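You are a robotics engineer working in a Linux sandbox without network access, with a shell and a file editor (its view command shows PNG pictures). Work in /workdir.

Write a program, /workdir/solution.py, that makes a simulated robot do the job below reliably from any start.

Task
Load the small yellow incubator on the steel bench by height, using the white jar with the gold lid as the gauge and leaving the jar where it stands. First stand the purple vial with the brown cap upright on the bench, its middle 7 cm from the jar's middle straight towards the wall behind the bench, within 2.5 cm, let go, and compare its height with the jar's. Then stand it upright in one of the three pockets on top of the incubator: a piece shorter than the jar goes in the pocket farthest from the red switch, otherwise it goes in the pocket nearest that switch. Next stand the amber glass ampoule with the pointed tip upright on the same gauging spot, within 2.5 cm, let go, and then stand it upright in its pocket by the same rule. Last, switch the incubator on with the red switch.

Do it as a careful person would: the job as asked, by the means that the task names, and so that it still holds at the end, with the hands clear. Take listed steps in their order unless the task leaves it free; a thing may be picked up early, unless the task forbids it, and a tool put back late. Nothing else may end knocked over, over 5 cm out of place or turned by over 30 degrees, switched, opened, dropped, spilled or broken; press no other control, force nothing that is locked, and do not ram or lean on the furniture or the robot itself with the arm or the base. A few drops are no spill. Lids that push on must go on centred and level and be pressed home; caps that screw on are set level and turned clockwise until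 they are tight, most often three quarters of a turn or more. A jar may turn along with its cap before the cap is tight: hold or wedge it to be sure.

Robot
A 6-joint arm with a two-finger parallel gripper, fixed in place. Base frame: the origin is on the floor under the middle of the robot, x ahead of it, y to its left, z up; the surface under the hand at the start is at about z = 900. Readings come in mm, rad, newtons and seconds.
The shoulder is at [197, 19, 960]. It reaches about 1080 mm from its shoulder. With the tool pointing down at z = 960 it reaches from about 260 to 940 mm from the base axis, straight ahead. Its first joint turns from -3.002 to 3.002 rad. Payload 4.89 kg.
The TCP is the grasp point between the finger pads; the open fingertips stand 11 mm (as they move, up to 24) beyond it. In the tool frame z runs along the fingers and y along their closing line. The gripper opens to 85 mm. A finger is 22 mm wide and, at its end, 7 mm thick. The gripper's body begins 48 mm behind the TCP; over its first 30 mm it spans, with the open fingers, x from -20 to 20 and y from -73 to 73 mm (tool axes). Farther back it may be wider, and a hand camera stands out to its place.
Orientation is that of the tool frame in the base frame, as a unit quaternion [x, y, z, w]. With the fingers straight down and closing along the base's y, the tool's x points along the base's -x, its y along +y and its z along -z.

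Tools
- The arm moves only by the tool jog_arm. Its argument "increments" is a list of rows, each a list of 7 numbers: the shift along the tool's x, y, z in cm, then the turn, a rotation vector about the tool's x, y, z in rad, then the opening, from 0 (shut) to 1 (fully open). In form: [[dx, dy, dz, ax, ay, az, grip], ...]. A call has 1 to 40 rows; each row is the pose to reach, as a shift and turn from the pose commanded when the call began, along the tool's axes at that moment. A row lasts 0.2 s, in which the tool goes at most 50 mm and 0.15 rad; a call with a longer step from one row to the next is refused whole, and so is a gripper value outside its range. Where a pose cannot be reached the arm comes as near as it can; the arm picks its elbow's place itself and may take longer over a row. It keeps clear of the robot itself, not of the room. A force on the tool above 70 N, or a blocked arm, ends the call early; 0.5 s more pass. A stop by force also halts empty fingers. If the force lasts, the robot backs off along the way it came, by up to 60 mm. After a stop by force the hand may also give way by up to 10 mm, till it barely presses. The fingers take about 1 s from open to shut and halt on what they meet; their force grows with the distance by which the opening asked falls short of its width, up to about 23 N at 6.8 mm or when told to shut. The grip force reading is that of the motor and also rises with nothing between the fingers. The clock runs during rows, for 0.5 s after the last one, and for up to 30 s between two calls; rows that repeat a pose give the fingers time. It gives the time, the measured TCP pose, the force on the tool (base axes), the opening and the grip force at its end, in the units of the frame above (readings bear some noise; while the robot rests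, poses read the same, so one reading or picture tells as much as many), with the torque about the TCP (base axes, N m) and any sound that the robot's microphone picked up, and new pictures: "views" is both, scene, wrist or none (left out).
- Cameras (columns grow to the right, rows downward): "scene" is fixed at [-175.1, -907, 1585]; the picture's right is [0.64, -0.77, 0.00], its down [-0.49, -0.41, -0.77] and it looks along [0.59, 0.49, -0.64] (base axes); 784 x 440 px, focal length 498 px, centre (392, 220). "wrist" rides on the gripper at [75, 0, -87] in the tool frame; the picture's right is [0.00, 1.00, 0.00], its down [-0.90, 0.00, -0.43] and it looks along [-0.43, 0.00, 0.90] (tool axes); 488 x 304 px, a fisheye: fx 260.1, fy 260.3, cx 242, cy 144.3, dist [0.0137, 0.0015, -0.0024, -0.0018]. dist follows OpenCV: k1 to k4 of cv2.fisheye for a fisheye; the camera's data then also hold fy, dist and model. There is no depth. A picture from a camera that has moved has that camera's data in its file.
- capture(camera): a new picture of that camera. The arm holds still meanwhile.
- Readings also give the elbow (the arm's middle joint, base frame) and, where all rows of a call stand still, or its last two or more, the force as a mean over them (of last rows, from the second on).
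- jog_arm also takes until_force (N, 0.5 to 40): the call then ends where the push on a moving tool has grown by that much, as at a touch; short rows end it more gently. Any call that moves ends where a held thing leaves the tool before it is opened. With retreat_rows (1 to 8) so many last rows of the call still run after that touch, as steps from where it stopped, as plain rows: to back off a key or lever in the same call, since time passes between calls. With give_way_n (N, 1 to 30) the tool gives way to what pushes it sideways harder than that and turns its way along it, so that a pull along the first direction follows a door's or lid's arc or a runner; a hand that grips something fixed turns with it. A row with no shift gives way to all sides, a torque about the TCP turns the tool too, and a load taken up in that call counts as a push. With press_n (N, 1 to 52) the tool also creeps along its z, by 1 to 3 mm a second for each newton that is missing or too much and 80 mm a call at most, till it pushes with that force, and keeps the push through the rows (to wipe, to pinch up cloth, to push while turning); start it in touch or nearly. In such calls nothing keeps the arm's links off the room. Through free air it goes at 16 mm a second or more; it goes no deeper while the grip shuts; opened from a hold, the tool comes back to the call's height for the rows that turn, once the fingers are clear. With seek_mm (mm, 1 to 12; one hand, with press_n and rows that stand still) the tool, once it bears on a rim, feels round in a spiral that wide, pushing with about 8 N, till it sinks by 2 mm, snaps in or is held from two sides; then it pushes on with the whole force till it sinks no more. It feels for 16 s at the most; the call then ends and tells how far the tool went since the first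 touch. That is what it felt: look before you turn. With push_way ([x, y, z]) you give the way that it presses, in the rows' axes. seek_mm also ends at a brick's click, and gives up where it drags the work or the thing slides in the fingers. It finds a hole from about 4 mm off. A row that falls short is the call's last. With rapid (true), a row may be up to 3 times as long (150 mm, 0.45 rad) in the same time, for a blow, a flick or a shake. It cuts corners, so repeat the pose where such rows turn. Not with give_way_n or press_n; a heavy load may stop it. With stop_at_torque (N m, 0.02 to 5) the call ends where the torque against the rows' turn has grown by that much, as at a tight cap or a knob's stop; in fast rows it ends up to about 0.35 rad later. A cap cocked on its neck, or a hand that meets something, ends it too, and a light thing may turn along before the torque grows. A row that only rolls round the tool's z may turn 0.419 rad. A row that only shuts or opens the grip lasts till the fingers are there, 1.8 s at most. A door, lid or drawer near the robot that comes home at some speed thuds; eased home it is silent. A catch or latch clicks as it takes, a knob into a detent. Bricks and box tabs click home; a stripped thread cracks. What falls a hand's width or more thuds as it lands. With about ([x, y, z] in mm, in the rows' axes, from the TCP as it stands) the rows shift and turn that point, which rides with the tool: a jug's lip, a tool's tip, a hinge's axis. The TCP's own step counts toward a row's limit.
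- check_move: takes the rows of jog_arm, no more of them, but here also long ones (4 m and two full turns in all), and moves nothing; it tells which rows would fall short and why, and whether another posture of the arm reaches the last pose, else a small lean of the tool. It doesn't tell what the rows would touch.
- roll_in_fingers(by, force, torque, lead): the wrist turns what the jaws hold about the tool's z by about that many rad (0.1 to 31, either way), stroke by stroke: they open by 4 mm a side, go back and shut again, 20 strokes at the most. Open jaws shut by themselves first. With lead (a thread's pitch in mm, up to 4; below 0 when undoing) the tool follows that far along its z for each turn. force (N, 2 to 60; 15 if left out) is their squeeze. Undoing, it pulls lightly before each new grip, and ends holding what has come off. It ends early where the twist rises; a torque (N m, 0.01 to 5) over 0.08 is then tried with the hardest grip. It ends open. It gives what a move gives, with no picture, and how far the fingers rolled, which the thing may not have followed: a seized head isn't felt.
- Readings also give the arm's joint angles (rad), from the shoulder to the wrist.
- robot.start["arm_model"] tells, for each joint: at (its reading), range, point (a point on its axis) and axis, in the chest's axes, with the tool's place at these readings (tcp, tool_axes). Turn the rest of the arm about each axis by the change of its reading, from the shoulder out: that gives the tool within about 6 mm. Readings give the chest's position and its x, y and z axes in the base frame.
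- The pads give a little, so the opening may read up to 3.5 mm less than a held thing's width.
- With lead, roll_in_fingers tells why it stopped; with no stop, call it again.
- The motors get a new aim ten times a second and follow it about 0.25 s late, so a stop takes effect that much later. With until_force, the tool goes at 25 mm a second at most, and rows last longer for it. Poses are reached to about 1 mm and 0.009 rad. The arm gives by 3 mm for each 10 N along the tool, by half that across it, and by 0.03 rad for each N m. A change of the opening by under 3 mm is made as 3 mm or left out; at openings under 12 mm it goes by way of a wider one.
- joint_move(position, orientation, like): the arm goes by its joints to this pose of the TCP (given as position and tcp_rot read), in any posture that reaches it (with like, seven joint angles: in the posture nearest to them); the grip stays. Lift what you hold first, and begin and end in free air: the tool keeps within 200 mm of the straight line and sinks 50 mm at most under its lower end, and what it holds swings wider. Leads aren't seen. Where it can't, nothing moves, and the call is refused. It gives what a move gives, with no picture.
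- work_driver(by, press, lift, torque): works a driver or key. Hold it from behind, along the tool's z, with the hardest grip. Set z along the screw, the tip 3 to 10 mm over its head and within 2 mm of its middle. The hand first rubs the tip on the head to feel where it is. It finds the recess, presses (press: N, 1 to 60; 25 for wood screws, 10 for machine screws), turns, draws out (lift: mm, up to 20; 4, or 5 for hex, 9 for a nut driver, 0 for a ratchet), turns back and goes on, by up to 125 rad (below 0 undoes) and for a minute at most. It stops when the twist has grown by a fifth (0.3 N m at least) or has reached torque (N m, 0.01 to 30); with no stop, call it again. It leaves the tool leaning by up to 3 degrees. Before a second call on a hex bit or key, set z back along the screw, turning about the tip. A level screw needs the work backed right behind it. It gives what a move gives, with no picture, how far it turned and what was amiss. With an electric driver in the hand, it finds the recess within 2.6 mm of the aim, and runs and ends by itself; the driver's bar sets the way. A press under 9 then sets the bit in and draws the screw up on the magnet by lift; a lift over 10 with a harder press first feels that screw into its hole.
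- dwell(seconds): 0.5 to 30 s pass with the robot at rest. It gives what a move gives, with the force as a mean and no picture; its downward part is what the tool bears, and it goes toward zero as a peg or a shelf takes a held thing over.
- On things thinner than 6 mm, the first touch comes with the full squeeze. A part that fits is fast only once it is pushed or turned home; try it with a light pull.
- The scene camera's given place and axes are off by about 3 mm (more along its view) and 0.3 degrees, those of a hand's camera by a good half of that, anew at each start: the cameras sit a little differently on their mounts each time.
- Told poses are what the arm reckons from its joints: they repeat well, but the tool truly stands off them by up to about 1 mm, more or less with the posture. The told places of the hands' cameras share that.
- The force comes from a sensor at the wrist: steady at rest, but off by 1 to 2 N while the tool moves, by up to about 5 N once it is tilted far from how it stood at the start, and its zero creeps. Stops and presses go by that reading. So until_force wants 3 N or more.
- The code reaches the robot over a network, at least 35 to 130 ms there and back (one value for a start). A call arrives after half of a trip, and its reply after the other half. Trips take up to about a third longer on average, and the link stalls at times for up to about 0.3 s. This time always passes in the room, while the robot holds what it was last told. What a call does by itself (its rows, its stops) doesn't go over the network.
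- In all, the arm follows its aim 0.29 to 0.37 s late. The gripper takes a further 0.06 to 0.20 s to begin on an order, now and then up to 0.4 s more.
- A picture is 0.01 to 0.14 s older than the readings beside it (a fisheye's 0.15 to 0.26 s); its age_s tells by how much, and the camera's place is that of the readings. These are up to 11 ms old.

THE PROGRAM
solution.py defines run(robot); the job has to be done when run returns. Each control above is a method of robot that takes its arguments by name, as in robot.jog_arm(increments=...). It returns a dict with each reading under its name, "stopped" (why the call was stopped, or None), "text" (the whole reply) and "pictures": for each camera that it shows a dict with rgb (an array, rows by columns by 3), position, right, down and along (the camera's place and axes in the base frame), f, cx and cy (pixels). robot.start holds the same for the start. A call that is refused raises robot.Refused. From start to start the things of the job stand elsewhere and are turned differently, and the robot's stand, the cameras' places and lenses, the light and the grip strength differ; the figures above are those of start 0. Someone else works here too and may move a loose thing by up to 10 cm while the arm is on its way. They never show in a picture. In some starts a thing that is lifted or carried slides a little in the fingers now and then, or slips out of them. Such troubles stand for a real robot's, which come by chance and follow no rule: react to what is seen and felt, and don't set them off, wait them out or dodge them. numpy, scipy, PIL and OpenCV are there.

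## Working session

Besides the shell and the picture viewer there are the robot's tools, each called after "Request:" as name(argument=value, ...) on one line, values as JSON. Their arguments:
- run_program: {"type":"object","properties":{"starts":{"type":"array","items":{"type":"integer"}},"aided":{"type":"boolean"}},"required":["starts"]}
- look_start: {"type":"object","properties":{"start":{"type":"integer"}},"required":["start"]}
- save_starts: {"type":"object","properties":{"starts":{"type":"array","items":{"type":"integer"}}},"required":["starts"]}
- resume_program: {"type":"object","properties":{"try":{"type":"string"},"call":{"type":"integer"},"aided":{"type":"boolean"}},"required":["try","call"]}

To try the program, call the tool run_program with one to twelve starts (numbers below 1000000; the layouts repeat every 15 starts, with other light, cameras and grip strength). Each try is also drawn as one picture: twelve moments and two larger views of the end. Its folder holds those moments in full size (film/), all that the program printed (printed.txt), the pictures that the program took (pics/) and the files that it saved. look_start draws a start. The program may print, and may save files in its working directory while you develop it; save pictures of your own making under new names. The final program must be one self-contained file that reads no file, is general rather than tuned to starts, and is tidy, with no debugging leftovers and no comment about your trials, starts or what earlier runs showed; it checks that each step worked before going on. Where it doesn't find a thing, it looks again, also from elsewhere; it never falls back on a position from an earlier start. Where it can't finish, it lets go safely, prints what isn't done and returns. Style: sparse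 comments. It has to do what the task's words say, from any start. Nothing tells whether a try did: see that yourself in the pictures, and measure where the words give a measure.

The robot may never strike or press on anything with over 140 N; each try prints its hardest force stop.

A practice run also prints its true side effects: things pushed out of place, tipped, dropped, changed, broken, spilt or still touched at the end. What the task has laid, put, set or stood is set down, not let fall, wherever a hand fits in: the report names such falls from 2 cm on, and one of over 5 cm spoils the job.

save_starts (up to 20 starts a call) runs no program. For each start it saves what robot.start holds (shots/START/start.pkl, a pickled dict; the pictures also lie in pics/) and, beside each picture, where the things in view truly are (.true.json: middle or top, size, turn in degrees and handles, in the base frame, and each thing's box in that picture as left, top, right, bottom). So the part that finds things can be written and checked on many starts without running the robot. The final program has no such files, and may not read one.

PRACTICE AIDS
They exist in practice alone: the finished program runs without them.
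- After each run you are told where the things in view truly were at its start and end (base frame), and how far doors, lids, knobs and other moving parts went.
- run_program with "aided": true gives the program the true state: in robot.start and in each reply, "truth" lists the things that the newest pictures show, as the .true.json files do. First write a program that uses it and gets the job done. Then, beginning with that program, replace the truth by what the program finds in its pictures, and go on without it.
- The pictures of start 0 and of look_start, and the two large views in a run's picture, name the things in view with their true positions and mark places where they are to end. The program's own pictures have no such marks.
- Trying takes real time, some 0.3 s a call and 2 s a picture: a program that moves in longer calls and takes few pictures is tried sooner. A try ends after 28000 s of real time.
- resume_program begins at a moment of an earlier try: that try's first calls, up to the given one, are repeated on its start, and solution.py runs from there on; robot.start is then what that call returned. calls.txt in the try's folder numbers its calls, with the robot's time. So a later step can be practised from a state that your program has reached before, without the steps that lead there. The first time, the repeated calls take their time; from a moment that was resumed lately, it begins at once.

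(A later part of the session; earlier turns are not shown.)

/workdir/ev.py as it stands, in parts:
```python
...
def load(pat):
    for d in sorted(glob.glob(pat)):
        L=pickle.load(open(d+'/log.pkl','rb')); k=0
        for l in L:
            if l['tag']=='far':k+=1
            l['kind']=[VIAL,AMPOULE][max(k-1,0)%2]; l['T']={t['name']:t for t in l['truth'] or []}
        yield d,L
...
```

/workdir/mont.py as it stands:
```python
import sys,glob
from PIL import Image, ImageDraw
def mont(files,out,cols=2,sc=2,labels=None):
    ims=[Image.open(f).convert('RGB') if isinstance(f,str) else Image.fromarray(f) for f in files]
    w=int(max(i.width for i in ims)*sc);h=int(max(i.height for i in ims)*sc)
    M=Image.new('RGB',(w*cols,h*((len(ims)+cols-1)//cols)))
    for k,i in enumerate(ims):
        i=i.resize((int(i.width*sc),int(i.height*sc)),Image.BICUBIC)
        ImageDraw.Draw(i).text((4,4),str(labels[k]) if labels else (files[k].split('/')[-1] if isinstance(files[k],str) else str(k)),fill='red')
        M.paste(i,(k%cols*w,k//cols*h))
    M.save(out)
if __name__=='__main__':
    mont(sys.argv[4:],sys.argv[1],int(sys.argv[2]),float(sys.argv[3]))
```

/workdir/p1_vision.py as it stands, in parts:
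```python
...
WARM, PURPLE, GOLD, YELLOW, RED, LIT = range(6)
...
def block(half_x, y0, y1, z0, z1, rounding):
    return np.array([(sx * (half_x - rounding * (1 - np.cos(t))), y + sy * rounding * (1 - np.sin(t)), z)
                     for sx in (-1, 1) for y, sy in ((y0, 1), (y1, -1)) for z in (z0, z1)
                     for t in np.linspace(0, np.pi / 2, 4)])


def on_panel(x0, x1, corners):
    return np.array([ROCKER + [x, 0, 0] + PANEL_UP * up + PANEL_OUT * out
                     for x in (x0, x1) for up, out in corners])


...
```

View /workdir/v/a.png

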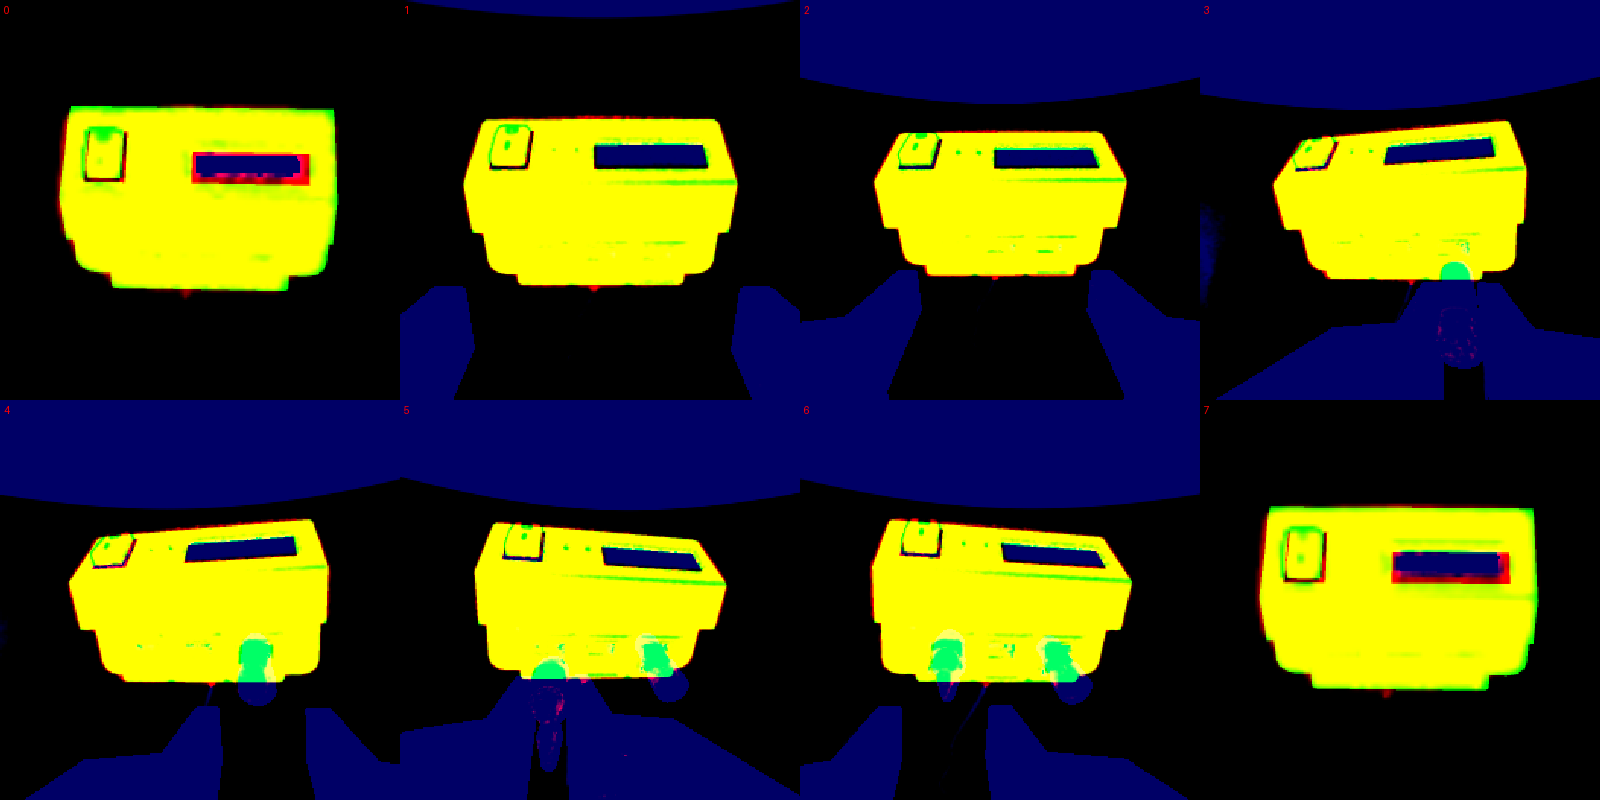

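```bash
cd /workdir && ls && cat p1_vision.py
```

```text
aided1.py
aided2.py
cal.py
cam.py
col.py
ev.py
explore_base.py
m1.py
m2.py
m3.py
mont.py
p1_vision.py
pics
runs
shots
show.py
slip.py
solution.py
start0
tab.py
v
"""Gauge a vial and an ampoule against a jar, load them into the incubator and switch it on.

Things are located by fitting simple shape models to colour maps of the pictures. Lengths are in mm.
"""
from dataclasses import dataclass

import cv2
import numpy as np
from scipy.spatial.transform import Rotation

UP = np.array([0.0, 0.0, 1.0])
BENCH = 900.0
WARM, PURPLE, GOLD, YELLOW, RED, LIT = range(6)

# Round things, as bands from the foot up: (bottom, its radius, top, its radius, colour).
VIAL, AMPOULE, JAR = "vial", "ampoule", "jar"
BANDS = {
    VIAL: [(0, 7, 15.5, 7, PURPLE), (15.5, 7.3, 31.5, 7.3, None), (31.5, 7, 34.5, 7, PURPLE),
           (34.5, 8.5, 48, 8.5, WARM)],
    AMPOULE: [(0, 8, 4.5, 8, WARM), (4.5, 8.2, 22, 8.2, None), (22, 8, 29, 8, WARM),
              (29, 8, 36.5, 3, WARM), (36.5, 3, 44, 4.5, WARM), (44, 4.5, 56, 2, WARM)],
    JAR: [(0, 33, 40, 33, None), (40, 33.5, 56, 33.5, GOLD)],
}

# The incubator, from the bench under its middle pocket: x towards the switch's end, y to the back.
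POCKET_PITCH, POCKET_FLOOR, POCKET_RIM = 34.0, 45.0, 67.0
ROCKER = np.array([50.0, -64.6, 42.0])
PANEL_UP = np.array([0.0, 0.42, 0.907])
PANEL_OUT = np.array([0.0, -0.907, 0.42])


def unit(v):
    return v / np.linalg.norm(v)


def level(v):
    return np.array([v[0], v[1], 0.0])


def turned(v, degrees):
    return Rotation.from_euler("z", degrees, degrees=True).apply(v)


def ramp(x, low, high):
    return np.clip((x - low) / (high - low), 0, 1)


def fingertip(gap):
    """How far the fingertips stand beyond the TCP."""
    return 24.0 - 13.0 * (gap / 85.0) ** 2.4


# ---------------------------------------------------------------- shapes

@dataclass
class Round:
    """A vial, ampoule or jar: the middle of its foot, its axis, and its height over the model's."""
    kind: str
    foot: np.ndarray
    axis: np.ndarray
    stretch: float = 1.0

    @property
    def height(self):
        return BANDS[self.kind][-1][2] * self.stretch

    @property
    def radius(self):
        return max(band[1] for band in BANDS[self.kind])

    @property
    def middle(self):
        return self.foot + self.axis * self.height / 2

    @property
    def extent(self):
        return np.hypot(self.height / 2, self.radius)

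    @property
    def colours(self):
        return [GOLD] if self.kind == JAR else [WARM, PURPLE]

    @property
    def upright(self):
        return self.axis[2] > 0.95

    def moved(self, shift=(0, 0, 0), turn=(0, 0, 0), grow=0.0):
        axis = Rotation.from_rotvec(turn).apply(self.axis)
        foot = self.middle + shift - axis * self.height / 2
        return Round(self.kind, foot, axis, self.stretch * (1 + grow / self.height))

    def parts(self, eye):
        a = unit(np.cross(self.axis, [0.6, 0.48, 0.64]))
        angles = np.linspace(0, 2 * np.pi, 40 if self.kind == JAR else 20, endpoint=False)[:, None]
        ring = np.cos(angles) * a + np.sin(angles) * np.cross(self.axis, a)
        step = self.axis * self.stretch
        eye_level = (eye - self.foot) @ self.axis / self.stretch
        far_first = sorted(BANDS[self.kind], key=lambda b: -abs((b[0] + b[2]) / 2 - eye_level))
        return [(self.foot + np.vstack([ring * r0 + step * z0, ring * r1 + step * z1]), colour)
                for z0, r0, z1, r1, colour in far_first]


def block(half_x, y0, y1, z0, z1, rounding):
    return np.array([(sx * (half_x - rounding * (1 - np.cos(t))), y + sy * rounding * (1 - np.sin(t)), z)
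                     for sx in (-1, 1) for y, sy in ((y0, 1), (y1, -1)) for z in (z0, z1)
                     for t in np.linspace(0, np.pi / 2, 4)])


def on_panel(x0, x1, corners):
    return np.array([ROCKER + [x, 0, 0] + PANEL_UP * up + PANEL_OUT * out
                     for x in (x0, x1) for up, out in corners])


INCUBATOR_PARTS = [
    (block(75, -72, 21, 5, 44, 10) * [1, 1, 1], YELLOW),
    (block(51, -17, 17, 45, 66, 3), YELLOW),
    (np.array([(x, y, z) for x in (-74.5, 74.5)
               for y, z in ((-75, 5), (-75, 14), (-53, 64), (-20, 64), (-20, 5))]), YELLOW),
    (on_panel(-111, -44.5, [(-8, -1), (16, -1)]), None),
    (on_panel(-11.5, 11.5, [(-17, -1), (17, -1)]), None),
    (on_panel(-9, 9, [(-14, 0), (14, 0), (-14, 4.5), (13.5, 7.5)]), RED),
]


@dataclass
class Incubator:
    foot: np.ndarray
    back: np.ndarray
    colours = [YELLOW, RED]
    extent = 95.0

    @property
    def axes(self):
        return np.array([np.cross(self.back, UP), self.back, UP])

    @property
    def middle(self):
        return self.at([0, -27, 35])

    def at(self, local):
        return self.foot + np.asarray(local) @ self.axes

    def pocket(self, index):
        """The floor of a pocket: -1 is farthest from the switch, 1 nearest."""
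        return self.at([index * POCKET_PITCH, 0, POCKET_FLOOR])

    def moved(self, shift=(0, 0, 0), turn=(0, 0, 0), grow=0.0):
        return Incubator(self.foot + shift, Rotation.from_rotvec(turn).apply(self.back))

    def parts(self, eye):
        return [(self.at(points), colour) for points, colour in INCUBATOR_PARTS]


@dataclass
class Fingers:
    position: np.ndarray
    axes: np.ndarray
    gap: float

    def parts(self, eye):
        tip, half = fingertip(self.gap), self.gap / 2
        pad = [(11, half, tip), (11, half + 8, tip), (13, half, tip - 38), (13, half + 15, tip - 38)]
        links = [(20, half, tip - 38), (20, half + 31, tip - 44), (20, 6, -80), (20, 73, -70)]
        return [(self.position + np.array([(sx * x, sy * y, z) for x, y, z in part for sx in (-1, 1)])
                 @ self.axes.T, None) for part in (pad, links) for sy in (-1, 1)]


# ---------------------------------------------------------------- seeing

def colour_maps(rgb):
    """How far each pixel has each colour, from 0 to 1, with the mostly grey scene as the white."""
    image = cv2.GaussianBlur(rgb.astype(np.float32), (0, 0), 0.7)
    green = image[..., 1]
    low, high = np.percentile(green, [35, 95])
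    usable = image[(green >= max(low, 1)) & (green <= high)]
    ratios = np.log((usable + 1) / (usable[:, 1:2] + 1))
    greyish = (np.abs(ratios[:, 0] - ratios[:, 2]) < 0.62)
    image = image / np.exp(np.median(ratios[greyish] if greyish.any() else ratios, axis=0))
    red, blue = (np.log((image[..., c] + 4) / (image[..., 1] + 4)) for c in (0, 2))
    rust = red + 0.2 * blue
    maps = [ramp(rust, 0.11, 0.24) * ramp(-blue, 0.02, 0.16) * ramp(rust, 0.9, 0.7),
            ramp(blue, 0.08, 0.32) * ramp(red, 0.03, 0.14),
            ramp(-blue, 0.07, 0.22) * ramp(red, 0.0, 0.06) * ramp(rust, 0.26, 0.18),
            ramp(-blue, 0.3, 0.5) * ramp(red, -0.08, 0.03) * ramp(rust, 0.3, 0.2),
            ramp(rust, 0.5, 0.9) * ramp(blue, 0.5, 0.3),
            np.ones_like(red)]
    lit = ramp(image.max(axis=2), 9, 20)
    return (np.dstack(maps) * lit[..., None]).astype(np.float32)


class View:
    """One picture with its camera, and the things known to hide parts of it."""

    def __init__(self, picture, hiding=()):
        self.rgb = picture["rgb"]
        self.eye = np.array(picture["position"], float)
        self.axes = np.array([picture["right"], picture["down"], picture["along"]], float)
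        self.focal = np.array([picture["f"], picture.get("fy", picture["f"])])
        self.centre = np.array([picture["cx"], picture["cy"]])
        self.dist = picture["dist"] if picture.get("model") == "fisheye" else None
        self.maps = colour_maps(self.rgb)
        self.hiding = list(hiding)

    def _bulge(self, angle):
        return 1 + sum(k * angle ** (2 * i + 2) for i, k in enumerate(self.dist))

    def project(self, points):
        q = (points - self.eye) @ self.axes.T
        if self.dist is None:
            return q[..., :2] / np.maximum(q[..., 2:], 1e-6) * self.focal + self.centre
        r = np.hypot(q[..., :1], q[..., 1:2]) + 1e-9
        angle = np.minimum(np.arctan2(r, q[..., 2:]), 1.5)
        return q[..., :2] / r * angle * self._bulge(angle) * self.focal + self.centre

    def hit(self, pixels, z):
        """Where the rays of these pixels meet the level z."""
        m = (pixels - self.centre) / self.focal
        r = np.linalg.norm(m, axis=-1, keepdims=True) + 1e-9
        angle = np.arctan(r)
        if self.dist is not None:
            for _ in range(6):
                angle = r / self._bulge(angle)
        rays = np.concatenate([m / r * np.sin(angle), np.cos(angle)], axis=-1) @ self.axes
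        return self.eye + rays * (z - self.eye[2]) / np.minimum(rays[..., 2:], -1e-3)

    def sample(self, image, points):
        pixels = self.project(points).astype(np.float32)
        return cv2.remap(image, pixels[..., 0], pixels[..., 1], cv2.INTER_LINEAR)

    def blobs(self, mask, z, smallest, largest):
        """The middle pixels of the patches whose area, if they are at level z, is in this range."""
        _, _, stats, middles = cv2.connectedComponentsWithStats(mask.astype(np.uint8))
        found = []
        for count, pixel in zip(stats[1:, cv2.CC_STAT_AREA], middles[1:]):
            distance = np.linalg.norm(self.hit(pixel, z) - self.eye)
            area = count * (distance / self.focal[0]) ** 2
            if count >= 8 and distance < 1600 and smallest < area < largest:
                found.append((area, pixel))
        return [pixel for _, pixel in sorted(found, key=lambda f: -f[0])]


class Window:
    """An undistorted cut-out of a view round one thing, in which shapes are drawn and compared."""
    FINE = 3

    def __init__(self, view, thing, margin=15, hiding=None):
        self.eye, self.colours = view.eye, thing.colours
        distance = np.linalg.norm(thing.middle - view.eye)
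        along = (thing.middle - view.eye) / distance
        right = unit(np.cross(view.axes[1], along))
        self.axes = np.array([right, np.cross(along, right), along])
        spread = np.tan(np.arcsin(min((thing.extent + margin) / distance, 0.8)))
        self.focal = min(max(view.focal[0], distance), 130 / spread)
        self.pixel_size = distance / self.focal
        self.half = int(spread * self.focal) + 1
        self.size = 2 * self.half + 1
        grid = np.mgrid[-self.half:self.half + 1, -self.half:self.half + 1] / self.focal
        points = view.eye + np.dstack([grid[1], grid[0], np.ones_like(grid[0])]) @ self.axes
        self.free = view.sample(view.maps[..., LIT], points)[..., None]
        self.seen = np.dstack([view.sample(view.maps[..., c], points) for c in self.colours])
        self.seen /= np.maximum(self.free, 1e-3)
        for other in view.hiding if hiding is None else hiding:
            self.free[self.outline(other, 1.5) > 0] = 0

    def _hulls(self, thing, scale):
        for points, colour in thing.parts(self.eye):
            q = (points - self.eye) @ self.axes.T
            if q[:, 2].max() > 5:
                pixels = q[:, :2] / np.maximum(q[:, 2:], 5) * self.focal + self.half
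                yield cv2.convexHull(np.round(((pixels + 0.5) * scale - 0.5) * 16).astype(np.int32)), colour

    def outline(self, thing, margin):
        canvas = np.zeros((self.size, self.size), np.uint8)
        for hull, _ in self._hulls(thing, 1):
            cv2.fillConvexPoly(canvas, hull, 1, cv2.LINE_8, 4)
        width = 2 * int(round(margin / self.pixel_size)) + 1
        return cv2.dilate(canvas, cv2.getStructuringElement(cv2.MORPH_ELLIPSE, (width, width)))

    def draw(self, thing):
        canvas = np.zeros((self.size * self.FINE, self.size * self.FINE, len(self.colours)), np.uint8)
        for hull, colour in self._hulls(thing, self.FINE):
            cv2.fillConvexPoly(canvas, hull, [255 * (c == colour) for c in self.colours], cv2.LINE_8, 4)
        small = cv2.resize(canvas, (self.size, self.size), interpolation=cv2.INTER_AREA)
        return small.reshape(self.seen.shape).astype(np.float32) / 255

    def misfit(self, thing, blur):
        return cv2.GaussianBlur((self.draw(thing) - self.seen) * self.free, (0, 0), blur).ravel()

    def match(self, thing):
        """The overlap of drawn and seen colour, from 0 to 1; low too if little of the thing shows."""
        drawn = self.draw(thing)
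        near = self.outline(thing, 5)[..., None] * self.free
        union = max((np.maximum(drawn, self.seen) * near).sum(), 0.6 * drawn.sum(), 1.0)
        return float((np.minimum(drawn, self.seen) * near).sum() / union)


def slide(direction, spread):
    return np.r_[direction, 0, 0, 0, 0], spread


def swing(axis, degrees, arm=25.0):
    return np.r_[0, 0, 0, np.asarray(axis) / arm, 0], np.radians(degrees) * arm


def grow(spread):
    return np.r_[0, 0, 0, 0, 0, 0, 1.0], spread


ON_LEVEL = [slide([1, 0, 0], 30), slide([0, 1, 0], 30)]


def fit(windows, thing, freedoms, blurs=(3.0, 1.2)):
    """Move a shape within its freedoms (direction, expected spread) till it matches the windows best."""
    basis = np.array([direction for direction, _ in freedoms])
    stiffness = np.array([2.0 / spread ** 2 for _, spread in freedoms])

    def posed(x):
        change = x @ basis
        return thing.moved(change[:3], change[3:6], change[6])

    x = np.zeros(len(basis))
    for blur in blurs:
        def misfit(values):
            return np.concatenate([w.misfit(posed(values), blur) for w in windows])

        def cost(values, errors):
            return errors @ errors + stiffness @ values ** 2

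        step = 0.4 * blur * min(w.pixel_size for w in windows) + 0.2
        errors = misfit(x)
        for _ in range(8):
            slopes = np.array([(misfit(x + d) - misfit(x - d)) / (2 * step) for d in step * np.eye(len(x))])
            move = -np.linalg.solve(slopes @ slopes.T + np.diag(stiffness), slopes @ errors + stiffness * x)
            trials = [(x + k * move, misfit(x + k * move)) for k in (0.4, 1.0, 2.0)]
            best, best_errors = min(trials, key=lambda t: cost(*t))
            if cost(best, best_errors) >= cost(x, errors):
                break
            x, errors, done = best, best_errors, np.abs(best - x).max() < 0.06 * blur
            if done:
                break
    result = posed(x)
    return result, min(w.match(result) for w in windows)
```

```bash
cd /workdir && cat aided2.py && cat ev.py && cat explore_base.py
```

```text
import numpy as np, pickle
from scipy.spatial.transform import Rotation as Rot
U=np.array([1,1,0])/2**.5; W=np.array([1,-1,0])/2**.5; Z=np.array([0,0,1.])
def toolR(look,tilt=0):
    look=np.array(look,float); look/=np.linalg.norm(look)
    t=np.radians(tilt)
    z=-Z*np.cos(t)+look*np.sin(t); x=-look*np.cos(t)-Z*np.sin(t)
    return np.column_stack([x,np.cross(z,x),z])
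def rz(v,a): return Rot.from_euler('z',a,degrees=True).apply(v)
class A:
    def __init__(s,robot): s.r=robot; s.last=robot.start; s.g=1.0; s.log=[]
    @property
    def p(s): return np.array(s.last['position'])
    @property
    def R(s): return Rot.from_quat(s.last['tcp_rot']).as_matrix()
    def go(s,p,R=None,g=None,step=40,**k):
        R=s.R if R is None else R
        if g is not None: s.g=g
        d=s.R.T@(np.array(p)-s.p); rv=Rot.from_matrix(s.R.T@R).as_rotvec()
        n=int(max(1,np.ceil(np.linalg.norm(d)/step),np.ceil(np.linalg.norm(rv)/.13)))
        rows=[[*(d*i/n/10),*(rv*i/n),s.g] for i in range(1,n+1)]
        rows+=[rows[-1]]*2
        s.last=s.r.jog_arm(increments=[[float(x) for x in r] for r in rows],**k)
        print('go',s.last['time'],np.round(p,1),s.last['position'],(s.last['stopped'] or '')[:110],s.last['contact_force'],s.last['finger_gap'],s.last['grasp_force'],[l for l in s.last['text'].split('\n') if 'heard' in l])
        return s.last
    def snap(s,tag,cam='wrist'):
        r=s.r.capture(camera=cam)
        s.log.append(dict(tag=tag,pic=r['pictures'][cam],p=s.p,R=s.R,truth=r.get('truth'),gap=s.last['finger_gap']))
        pickle.dump(s.log,open('log.pkl','wb'))
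        return r
TIP=23.5
def run(robot):
    a=A(robot); T={}
    def look(tag):
        r=a.snap(tag)
        for t in r['truth']: T[t['name']]=t
        for t in r['truth']:
            if t['name'] in('spore test vial','lifting ampoule'): print('   ',tag,t['name'],t['centre'],t['tilt'],t['foot_top_z'])
    def grip(g):
        a.g=g; a.last=robot.jog_arm(increments=[[0,0,0,0,0,0,g]]*2); print('grip',a.last['finger_gap'],a.last['grasp_force'],a.last['contact_force'],a.last['position'])
    def pos(n):
        t=T[n]; return np.array([*t.get('centre',t.get('top'))[:2],900.])
    def tcp(foot,h,R): return foot+Z*h-R[:,2]*TIP
    for t in robot.start['truth']: T[t['name']]=t
    inc=pos('test incubator left pocket')-34*U
    a.go(inc-290*W+20*U+Z*330,toolR(W,0)); look('over')
    a.go(inc-290*W+200*U+Z*330,toolR(W,0)); look('over2')
    a.go(inc-50*W+Z*170,toolR(W,8)); look('inc')
    a.go(inc-10*W+Z*115,toolR(W,8)); look('inc2')
    a.go(inc-200*W+Z*170,toolR(W,8))
    for n,h1,h2,pk in(('spore test vial',26,27,'test incubator left pocket'),('lifting ampoule',15,22,'test incubator right pocket')):
        R=toolR(W,15)
        a.go(tcp(pos(n),130,R),R,.5); look('far')
        a.go(tcp(pos(n),70,R),R); look('near')
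        p=pos(n)
        a.go(tcp(p,70,R),R)
        a.go(tcp(p,h1,R),R,step=15); look('at')
        grip(0)
        a.go(tcp(p,h1+75,R),R,step=20); look('lifted')
        jar=pos('jar of firming cream')
        R=toolR(rz(W,-25),15); a.go(tcp(jar+40*W,h1+75,R),R); look('overjar')
        jar=pos('jar of firming cream'); g=jar+70*W
        a.go(tcp(g,h1+75,R),R); a.go(tcp(g,h1+15,R),R,step=20); look('overspot')
        a.go(tcp(g,h1-4,R),R,step=2,until_force=3)
        grip(.38)
        a.go(tcp(g,85,R),R,step=20); look('gauge0')
        R2=toolR(-U,35)
        a.go(tcp(jar+45*W+40*U,85,R2),R2,1); look('gauge1')
        R=toolR(rz(W,-25),8)
        a.go(tcp(pos(n),75,R),R,.5); look('near2')
        p=pos(n)
        a.go(tcp(p,h2,R),R,step=15)
        grip(0)
        a.go(tcp(p,h2+80,R),R,step=20)
        look('lifted2'); q=pos(pk); R=toolR(W,8)
        a.go(tcp(q,h2+80,R),R); look('overpocket')
        a.go(tcp(q,h2+40,R),R,step=2,until_force=3)
        look('inpocket')
        grip(.4)
        a.go(tcp(q,125,R),R,step=15); look('placed')
        a.go(tcp(q-200*W,150,R),R)
    piv=np.array(T['test incubator power switch']['pivot'])
    R=toolR(W,45); e=piv-1.1*W+15.4*Z
    pt=R[:,2]*24-R[:,0]*5
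    d=R[:,2]
    a.go(e-d*50-pt,R,0); look('sw0')
    a.go(e-d*5-pt,R,0,step=10)
    r=a.go(e+d*12-pt,R,0,step=1,until_force=13); print('click' in r['text'])
    a.go(e-d*55-pt,R,0); look('sw3')
    print('\n'*1500)
import glob,pickle,collections,time,sys,numpy as np,cv2
from p1_vision import *
from mont import mont
U=np.array([1,1,0])/2**.5; W=np.array([1,-1,0])/2**.5
NAME={VIAL:'spore test vial',AMPOULE:'lifting ampoule'}
def load(pat):
    for d in sorted(glob.glob(pat)):
        L=pickle.load(open(d+'/log.pkl','rb')); k=0
        for l in L:
            if l['tag']=='far':k+=1
            l['kind']=[VIAL,AMPOULE][max(k-1,0)%2]; l['T']={t['name']:t for t in l['truth'] or []}
        yield d,L
def view(l): return View(l['pic'],[Fingers(l['p'],l['R'],l['gap'])])
def piece(l,kind):
    t=l['T'][NAME[kind]]; return Round(kind,np.array([*t['centre'][:2],t['foot_top_z'][0]]),UP)
def inc(l):
    T=l['T']; return Incubator((np.array(T['test incubator left pocket']['top'])+T['test incubator right pocket']['top'])/2-45*UP,W)
def jar(l):
    return Round(JAR,np.array([*l['T']['lid of the jar of firming cream']['centre'][:2],900.]),UP)
def vis(w,t,sz=300):
    a=w.seen.sum(2).clip(0,1); b=w.draw(t).sum(2).clip(0,1)
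    return cv2.resize((np.dstack([a,b,.4*(1-w.free[...,0])])*255).astype('uint8'),(sz,sz),interpolation=cv2.INTER_NEAREST)
if __name__=='__main__':
  S=collections.defaultdict(list); ims=[];lab=[]; rng=np.random.default_rng(0)
  for d,L in load('runs/00[35]_*'):
    for l in L:
        tag=l['tag']; v=view(l); t0=time.time()
        def rec(name,t,g,fr,hiding=None):
            w=Window(v,g,hiding=hiding); r,m=fit([w],g,fr); e=r.foot-t.foot
            ex=np.degrees(np.arcsin(r.back@U)) if isinstance(r,Incubator) else np.degrees(np.arcsin(r.axis@-l['R'][:,0]/1))-np.degrees(np.arcsin(UP@-l['R'][:,0]))
            S[name+' '+tag].append([e@U,e@W,e[2],ex,m,time.time()-t0])
            if d.endswith('5'): ims.append(vis(w,r));lab.append(name+' '+tag)
        n=np.r_[rng.normal(0,2,2),0]
        if tag in('far','near','near2','gauge1','at','placed'):
            t=piece(l,l['kind']); rec(l['kind'],t,t.moved(n),ON_LEVEL)
        if tag in('lifted','lifted2','overpocket','overjar'):
            t=piece(l,l['kind']); R=l['R']; rec(l['kind'],t,t.moved(n*0),[slide(R[:,0],3),slide(R[:,1],3),slide(R[:,2],3),swing(R[:,1],8)],[])
        if tag in('over','inc','inc2','overpocket','sw0'):
            t=inc(l); rec('inc',t,t.moved(n),ON_LEVEL+[swing(UP,20,70)])
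        if tag in('over','overjar','gauge1'):
            t=jar(l); rec('jar',t,t.moved(n),ON_LEVEL)
  np.set_printoptions(precision=2,suppress=True,linewidth=150)
  for k in sorted(S): v=np.array(S[k]); print(k.ljust(20),len(v),'mean',v.mean(0),'sd',v.std(0)[:4],'minmatch',round(v[:,4].min(),2))
  mont(ims[:32],'v/a.png',8,.8,lab)
import numpy as np, pickle
from scipy.spatial.transform import Rotation as Rot
U=np.array([1,1,0])/2**.5; W=np.array([1,-1,0])/2**.5; Z=np.array([0,0,1.])
def toolR(look,tilt=0):
    look=np.array(look,float); look/=np.linalg.norm(look)
    t=np.radians(tilt)
    z=-Z*np.cos(t)+look*np.sin(t); x=-look*np.cos(t)-Z*np.sin(t)
    return np.column_stack([x,np.cross(z,x),z])
def rz(v,a): return Rot.from_euler('z',a,degrees=True).apply(v)
class A:
    def __init__(s,robot): s.r=robot; s.last=robot.start; s.g=1.0; s.log=[]
    @property
    def p(s): return np.array(s.last['position'])
    @property
    def R(s): return Rot.from_quat(s.last['tcp_rot']).as_matrix()
    def go(s,p,R=None,g=None,step=40,**k):
        R=s.R if R is None else R
        if g is not None: s.g=g
        d=s.R.T@(np.array(p)-s.p); rv=Rot.from_matrix(s.R.T@R).as_rotvec()
        n=int(max(1,np.ceil(np.linalg.norm(d)/step),np.ceil(np.linalg.norm(rv)/.13)))
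        rows=[[*(d*i/n/10),*(rv*i/n),s.g] for i in range(1,n+1)]
        rows+=[rows[-1]]*2
        s.last=s.r.jog_arm(increments=[[float(x) for x in r] for r in rows],**k)
        print('go',np.round(p,1),s.last['position'],s.last['stopped'],s.last['contact_force'],s.last['finger_gap'],s.last['grasp_force'])
        return s.last
    def snap(s,tag,cam='wrist'):
        r=s.r.capture(camera=cam)
        s.log.append(dict(tag=tag,pic=r['pictures'][cam],p=s.p,R=s.R,truth=r.get('truth'),gap=s.last['finger_gap']))
        pickle.dump(s.log,open('log.pkl','wb'))
        return r
```

```bash
cd /workdir && python - <<'E'
import re
s=open('p1_vision.py').read()
a=s.index('INCUBATOR_PARTS = ['); b=s.index('@dataclass\nclass Incubator')
s=s[:a]+'''INCUBATOR_PARTS = [
    (block(73.8, -50, 23.7, 5, 43.9, 11), YELLOW),
    (block(50.8, -17, 17.3, 45, 62.4, 3), YELLOW),
    (np.array([(x, y, z) for x in (-73.4, 73.4)
               for y, z in ((-70.5, 6), (-70.5, 15.3), (-50.9, 61.5), (-19.9, 61.5), (-19.9, 6))]), YELLOW),
    (on_panel(-108.7, -46.5, [(-3.3, -1.8), (14.8, -1.8)]), None),
    (on_panel(-10.7, 10.7, [(-15, -1.8), (15, -1.8)]), None),
    (on_panel(-8.7, 8.7, [(-13.7, 0), (13.7, 0), (-13.7, 2.8), (11.7, 7.5)]), RED),
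]


'''+s[b:]
open('p1_vision.py','w').write(s)
E
python ev.py; cat mont.py show.py; ls runs shots; nproc
```

```text
ampoule at           7 mean [-0.31  0.49  0.    0.    0.82  0.04] sd [1.71 1.25 0.   0.  ] minmatch 0.8
ampoule far          7 mean [-0.23 -0.54  0.    0.    0.84  0.02] sd [1.58 1.44 0.   0.  ] minmatch 0.8
ampoule gauge1       7 mean [-0.05 -0.58  0.    0.    0.73  0.02] sd [1.6  1.21 0.   0.  ] minmatch 0.72
ampoule lifted       7 mean [-0.13  4.18 -4.43  2.61  0.81  0.08] sd [1.39 1.67 1.15 0.98] minmatch 0.73
ampoule lifted2      6 mean [-0.3   0.72 -0.56 -1.54  0.85  0.06] sd [1.3  1.58 1.24 0.8 ] minmatch 0.84
ampoule near         7 mean [-0.27 -0.36  0.    0.    0.85  0.02] sd [1.53 1.19 0.   0.  ] minmatch 0.83
ampoule near2        7 mean [-0.13 -0.62  0.    0.    0.8   0.02] sd [1.61 0.85 0.   0.  ] minmatch 0.76
ampoule overjar      7 mean [-1.47  3.84 -3.58  1.04  0.76  0.07] sd [1.34 1.83 1.55 1.21] minmatch 0.63
ampoule overpocket   7 mean [-0.03  1.29 -1.65 -0.71  0.87  0.06] sd [1.43 1.04 0.84 0.75] minmatch 0.84
ampoule placed       7 mean [-0.38 -0.6   0.    0.    0.82  0.02] sd [1.27 1.02 0.   0.  ] minmatch 0.82
inc inc              7 mean [-0.6  -0.36  0.   -0.1   0.95  0.08] sd [1.25 1.36 0.   0.17] minmatch 0.95
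inc inc2             7 mean [-0.29 -0.2   0.    0.01  0.95  0.07] sd [1.39 1.31 0.   0.15] minmatch 0.94
inc over             7 mean [-1.47 -1.04  0.    0.13  0.91  0.06] sd [2.08 1.66 0.   0.41] minmatch 0.9
inc overpocket       14 mean [-0.34 -0.52  0.   -0.09  0.93  0.13] sd [1.38 1.35 0.   0.31] minmatch 0.91
inc sw0              7 mean [-1.26 -1.79  0.   -0.86  0.78  0.09] sd [1.21 2.25 0.   0.39] minmatch 0.76
jar gauge1           14 mean [-0.37 -0.81  0.    0.    0.92  0.04] sd [1.13 1.57 0.   0.  ] minmatch 0.89
jar over             7 mean [-2.92 -1.18  0.    0.    0.92  0.07] sd [1.59 1.99 0.   0.  ] minmatch 0.91
jar overjar          14 mean [-0.58 -0.5   0.    0.    0.95  0.08] sd [1.09 1.2  0.   0.  ] minmatch 0.93
vial at              7 mean [-0.19  0.    0.    0.    0.8   0.03] sd [1.34 1.25 0.   0.  ] minmatch 0.72
vial far             7 mean [-0.24 -1.06  0.    0.    0.85  0.01] sd [1.47 1.19 0.   0.  ] minmatch 0.82
vial gauge1          7 mean [ 0.34 -0.37  0.    0.    0.74  0.02] sd [1.41 1.27 0.   0.  ] minmatch 0.73
vial lifted          7 mean [-0.05  5.06 -6.53  3.87  0.79  0.05] sd [1.76 1.77 1.37 0.56] minmatch 0.74
vial lifted2         6 mean [-0.57  0.93 -2.42  1.51  0.89  0.04] sd [1.68 1.47 1.25 0.43] minmatch 0.88
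vial near            7 mean [-0.18 -0.56  0.    0.    0.84  0.02] sd [1.44 1.27 0.   0.  ] minmatch 0.81
vial near2           7 mean [-0.06 -0.48  0.    0.    0.81  0.02] sd [1.5  0.96 0.   0.  ] minmatch 0.76
vial overjar         7 mean [-2.13  4.83 -6.5   3.57  0.81  0.06] sd [1.79 2.12 2.29 1.83] minmatch 0.75
vial overpocket      7 mean [-0.1   3.04 -4.48  1.12  0.86  0.05] sd [1.61 1.23 1.02 0.57] minmatch 0.84
vial placed          7 mean [-0.21 -0.81  0.    0.    0.7   0.02] sd [1.58 0.92 0.   0.  ] minmatch 0.68
import sys,glob
from PIL import Image, ImageDraw
def mont(files,out,cols=2,sc=2,labels=None):
    ims=[Image.open(f).convert('RGB') if isinstance(f,str) else Image.fromarray(f) for f in files]
    w=int(max(i.width for i in ims)*sc);h=int(max(i.height for i in ims)*sc)
    M=Image.new('RGB',(w*cols,h*((len(ims)+cols-1)//cols)))
    for k,i in enumerate(ims):
        i=i.resize((int(i.width*sc),int(i.height*sc)),Image.BICUBIC)
        ImageDraw.Draw(i).text((4,4),str(labels[k]) if labels else (files[k].split('/')[-1] if isinstance(files[k],str) else str(k)),fill='red')
        M.paste(i,(k%cols*w,k//cols*h))
    M.save(out)
if __name__=='__main__':
    mont(sys.argv[4:],sys.argv[1],int(sys.argv[2]),float(sys.argv[3]))
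import pickle,sys
from mont import mont
L=pickle.load(open(sys.argv[1]+'/log.pkl','rb'))
idx=eval(sys.argv[2])
mont([L[i]['pic']['rgb'] for i in idx],'v/a.png',int(sys.argv[3]),float(sys.argv[4]),[f"{i} {L[i]['tag']}" for i in idx])
print(len(L))
runs:
002_start4
003_start0
004_start0
004_start1
004_start2
005_start1
005_start10
005_start2
005_start3
005_start5
005_start6

shots:
0
1
10
11
12
13
14
15
16
17
18
19
2
3
4
5
6
7
8
9
2
```

View /workdir/start0/pics/000_scene.png

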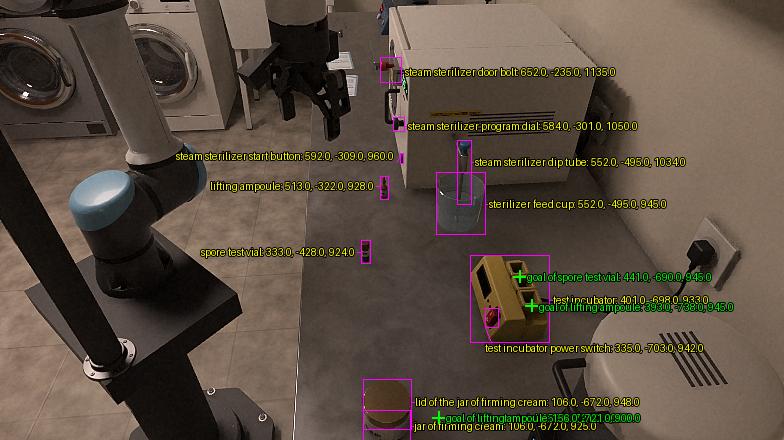

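```bash
cd /workdir && cat tab.py; python tab.py | cut -c1-220; python - <<'E'
import pickle
L=pickle.load(open('runs/005_start5/log.pkl','rb'))
for t in L[0]['truth']: print(t)
E
```

```text
import json,pickle,numpy as np,sys
for n in map(int,sys.argv[1:]):
    T={}
    for c in('scene','wrist'):
        for t in json.load(open(f'shots/{n}/pics/000_{c}.true.json'))['things']: T[t['name']]=t
    s=pickle.load(open(f'shots/{n}/start.pkl','rb'))
    print('==',n,'tcp',s['position'],s['tcp_rot'],'cam',s['pictures']['scene']['position'],s['pictures']['scene']['f'],'chest',s['chest position'],s['joint angles'])
    for k in ['spore test vial','lifting ampoule','jar of firming cream','lid of the jar of firming cream','test incubator','test incubator left pocket','test incubator right pocket','test incubator power switch','sterilizing bench top']:
        t=T.get(k)
        if t: print('  ',k[-22:].ljust(22),t.get('centre',t.get('top')),t.get('size'),t.get('yaw'),t.get('foot_top_z'),t.get('axis',''),t.get('now',''))
{'name': 'spore test vial', 'centre': [250.0, -431.0, 924.0], 'size': [17.0, 17.0, 48.0], 'yaw': 77.0, 'tilt': 0, 'foot_top_z': [900.0, 948.0]}
{'name': 'sterilizing bench top', 'top': [488.0, -191.0, 900.0], 'size': [2440.0, 200.0], 'yaw': -135.0}
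{'name': 'test incubator left pocket', 'top': [406.0, -655.0, 945.0], 'size': [22.0, 22.0], 'yaw': -135.0}
{'name': 'lifting ampoule', 'centre': [159.0, -377.0, 928.0], 'size': [16.0, 16.0, 56.0], 'yaw': 16.0, 'tilt': 0, 'foot_top_z': [900.0, 956.0]}
{'name': 'test incubator right pocket', 'top': [358.0, -703.0, 945.0], 'size': [22.0, 22.0], 'yaw': -135.0}
{'name': 'test incubator power switch', 'centre': [300.0, -668.0, 942.0], 'handles': [[297.0, -665.0, 943.0]], 'moves': 'turns', 'axis': [0.71, 0.71, 0.0], 'pivot': [301.0, -668.0, 942.0], 'now': -7.0, 'shut_open': [-7.0, 7.0]}
{'name': 'lid of the jar of firming cream', 'centre': [71.0, -636.0, 948.0], 'size': [67.0, 67.0, 16.0], 'yaw': 135.0, 'tilt': 0, 'foot_top_z': [940.0, 956.0]}
{'name': 'jar of firming cream', 'centre': [71.0, -636.0, 925.0], 'size': [66.0, 66.0, 51.0], 'yaw': 135.0, 'tilt': 0, 'foot_top_z': [900.0, 951.0]}
{'name': 'steam sterilizer dip tube', 'centre': [516.0, -460.0, 1034.0], 'handles': [[516.0, -460.0, 1088.0]], 'moves': 'slides', 'axis': [0.0, 0.0, 1.0], 'now': -0.0, 'shut_open': [0.0, 110.0]}
{'name': 'test incubator', 'centre': [366.0, -663.0, 933.0], 'size': [150.0, 97.0, 67.0], 'yaw': -135.0, 'tilt': 0, 'foot_top_z': [900.0, 967.0]}
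{'name': 'sterilizer feed cup', 'centre': [516.0, -460.0, 945.0], 'size': [100.0, 98.0, 90.0], 'yaw': 135.0, 'tilt': 0, 'foot_top_z': [900.0, 990.0]}
{'name': 'steam sterilizer program dial', 'centre': [548.0, -265.0, 1050.0], 'handles': [[546.0, -263.0, 1050.0]], 'moves': 'turns', 'axis': [0.71, -0.71, 0.0], 'pivot': [559.0, -276.0, 1050.0], 'now': 0.0, 'shut_open': [0.0, 60.0]}
```

```bash
cd /workdir && python show.py runs/005_start5 "[0,1,2,4,5,8,9,10,11,12,14,16]" 3 1.0
```

```text
32
```

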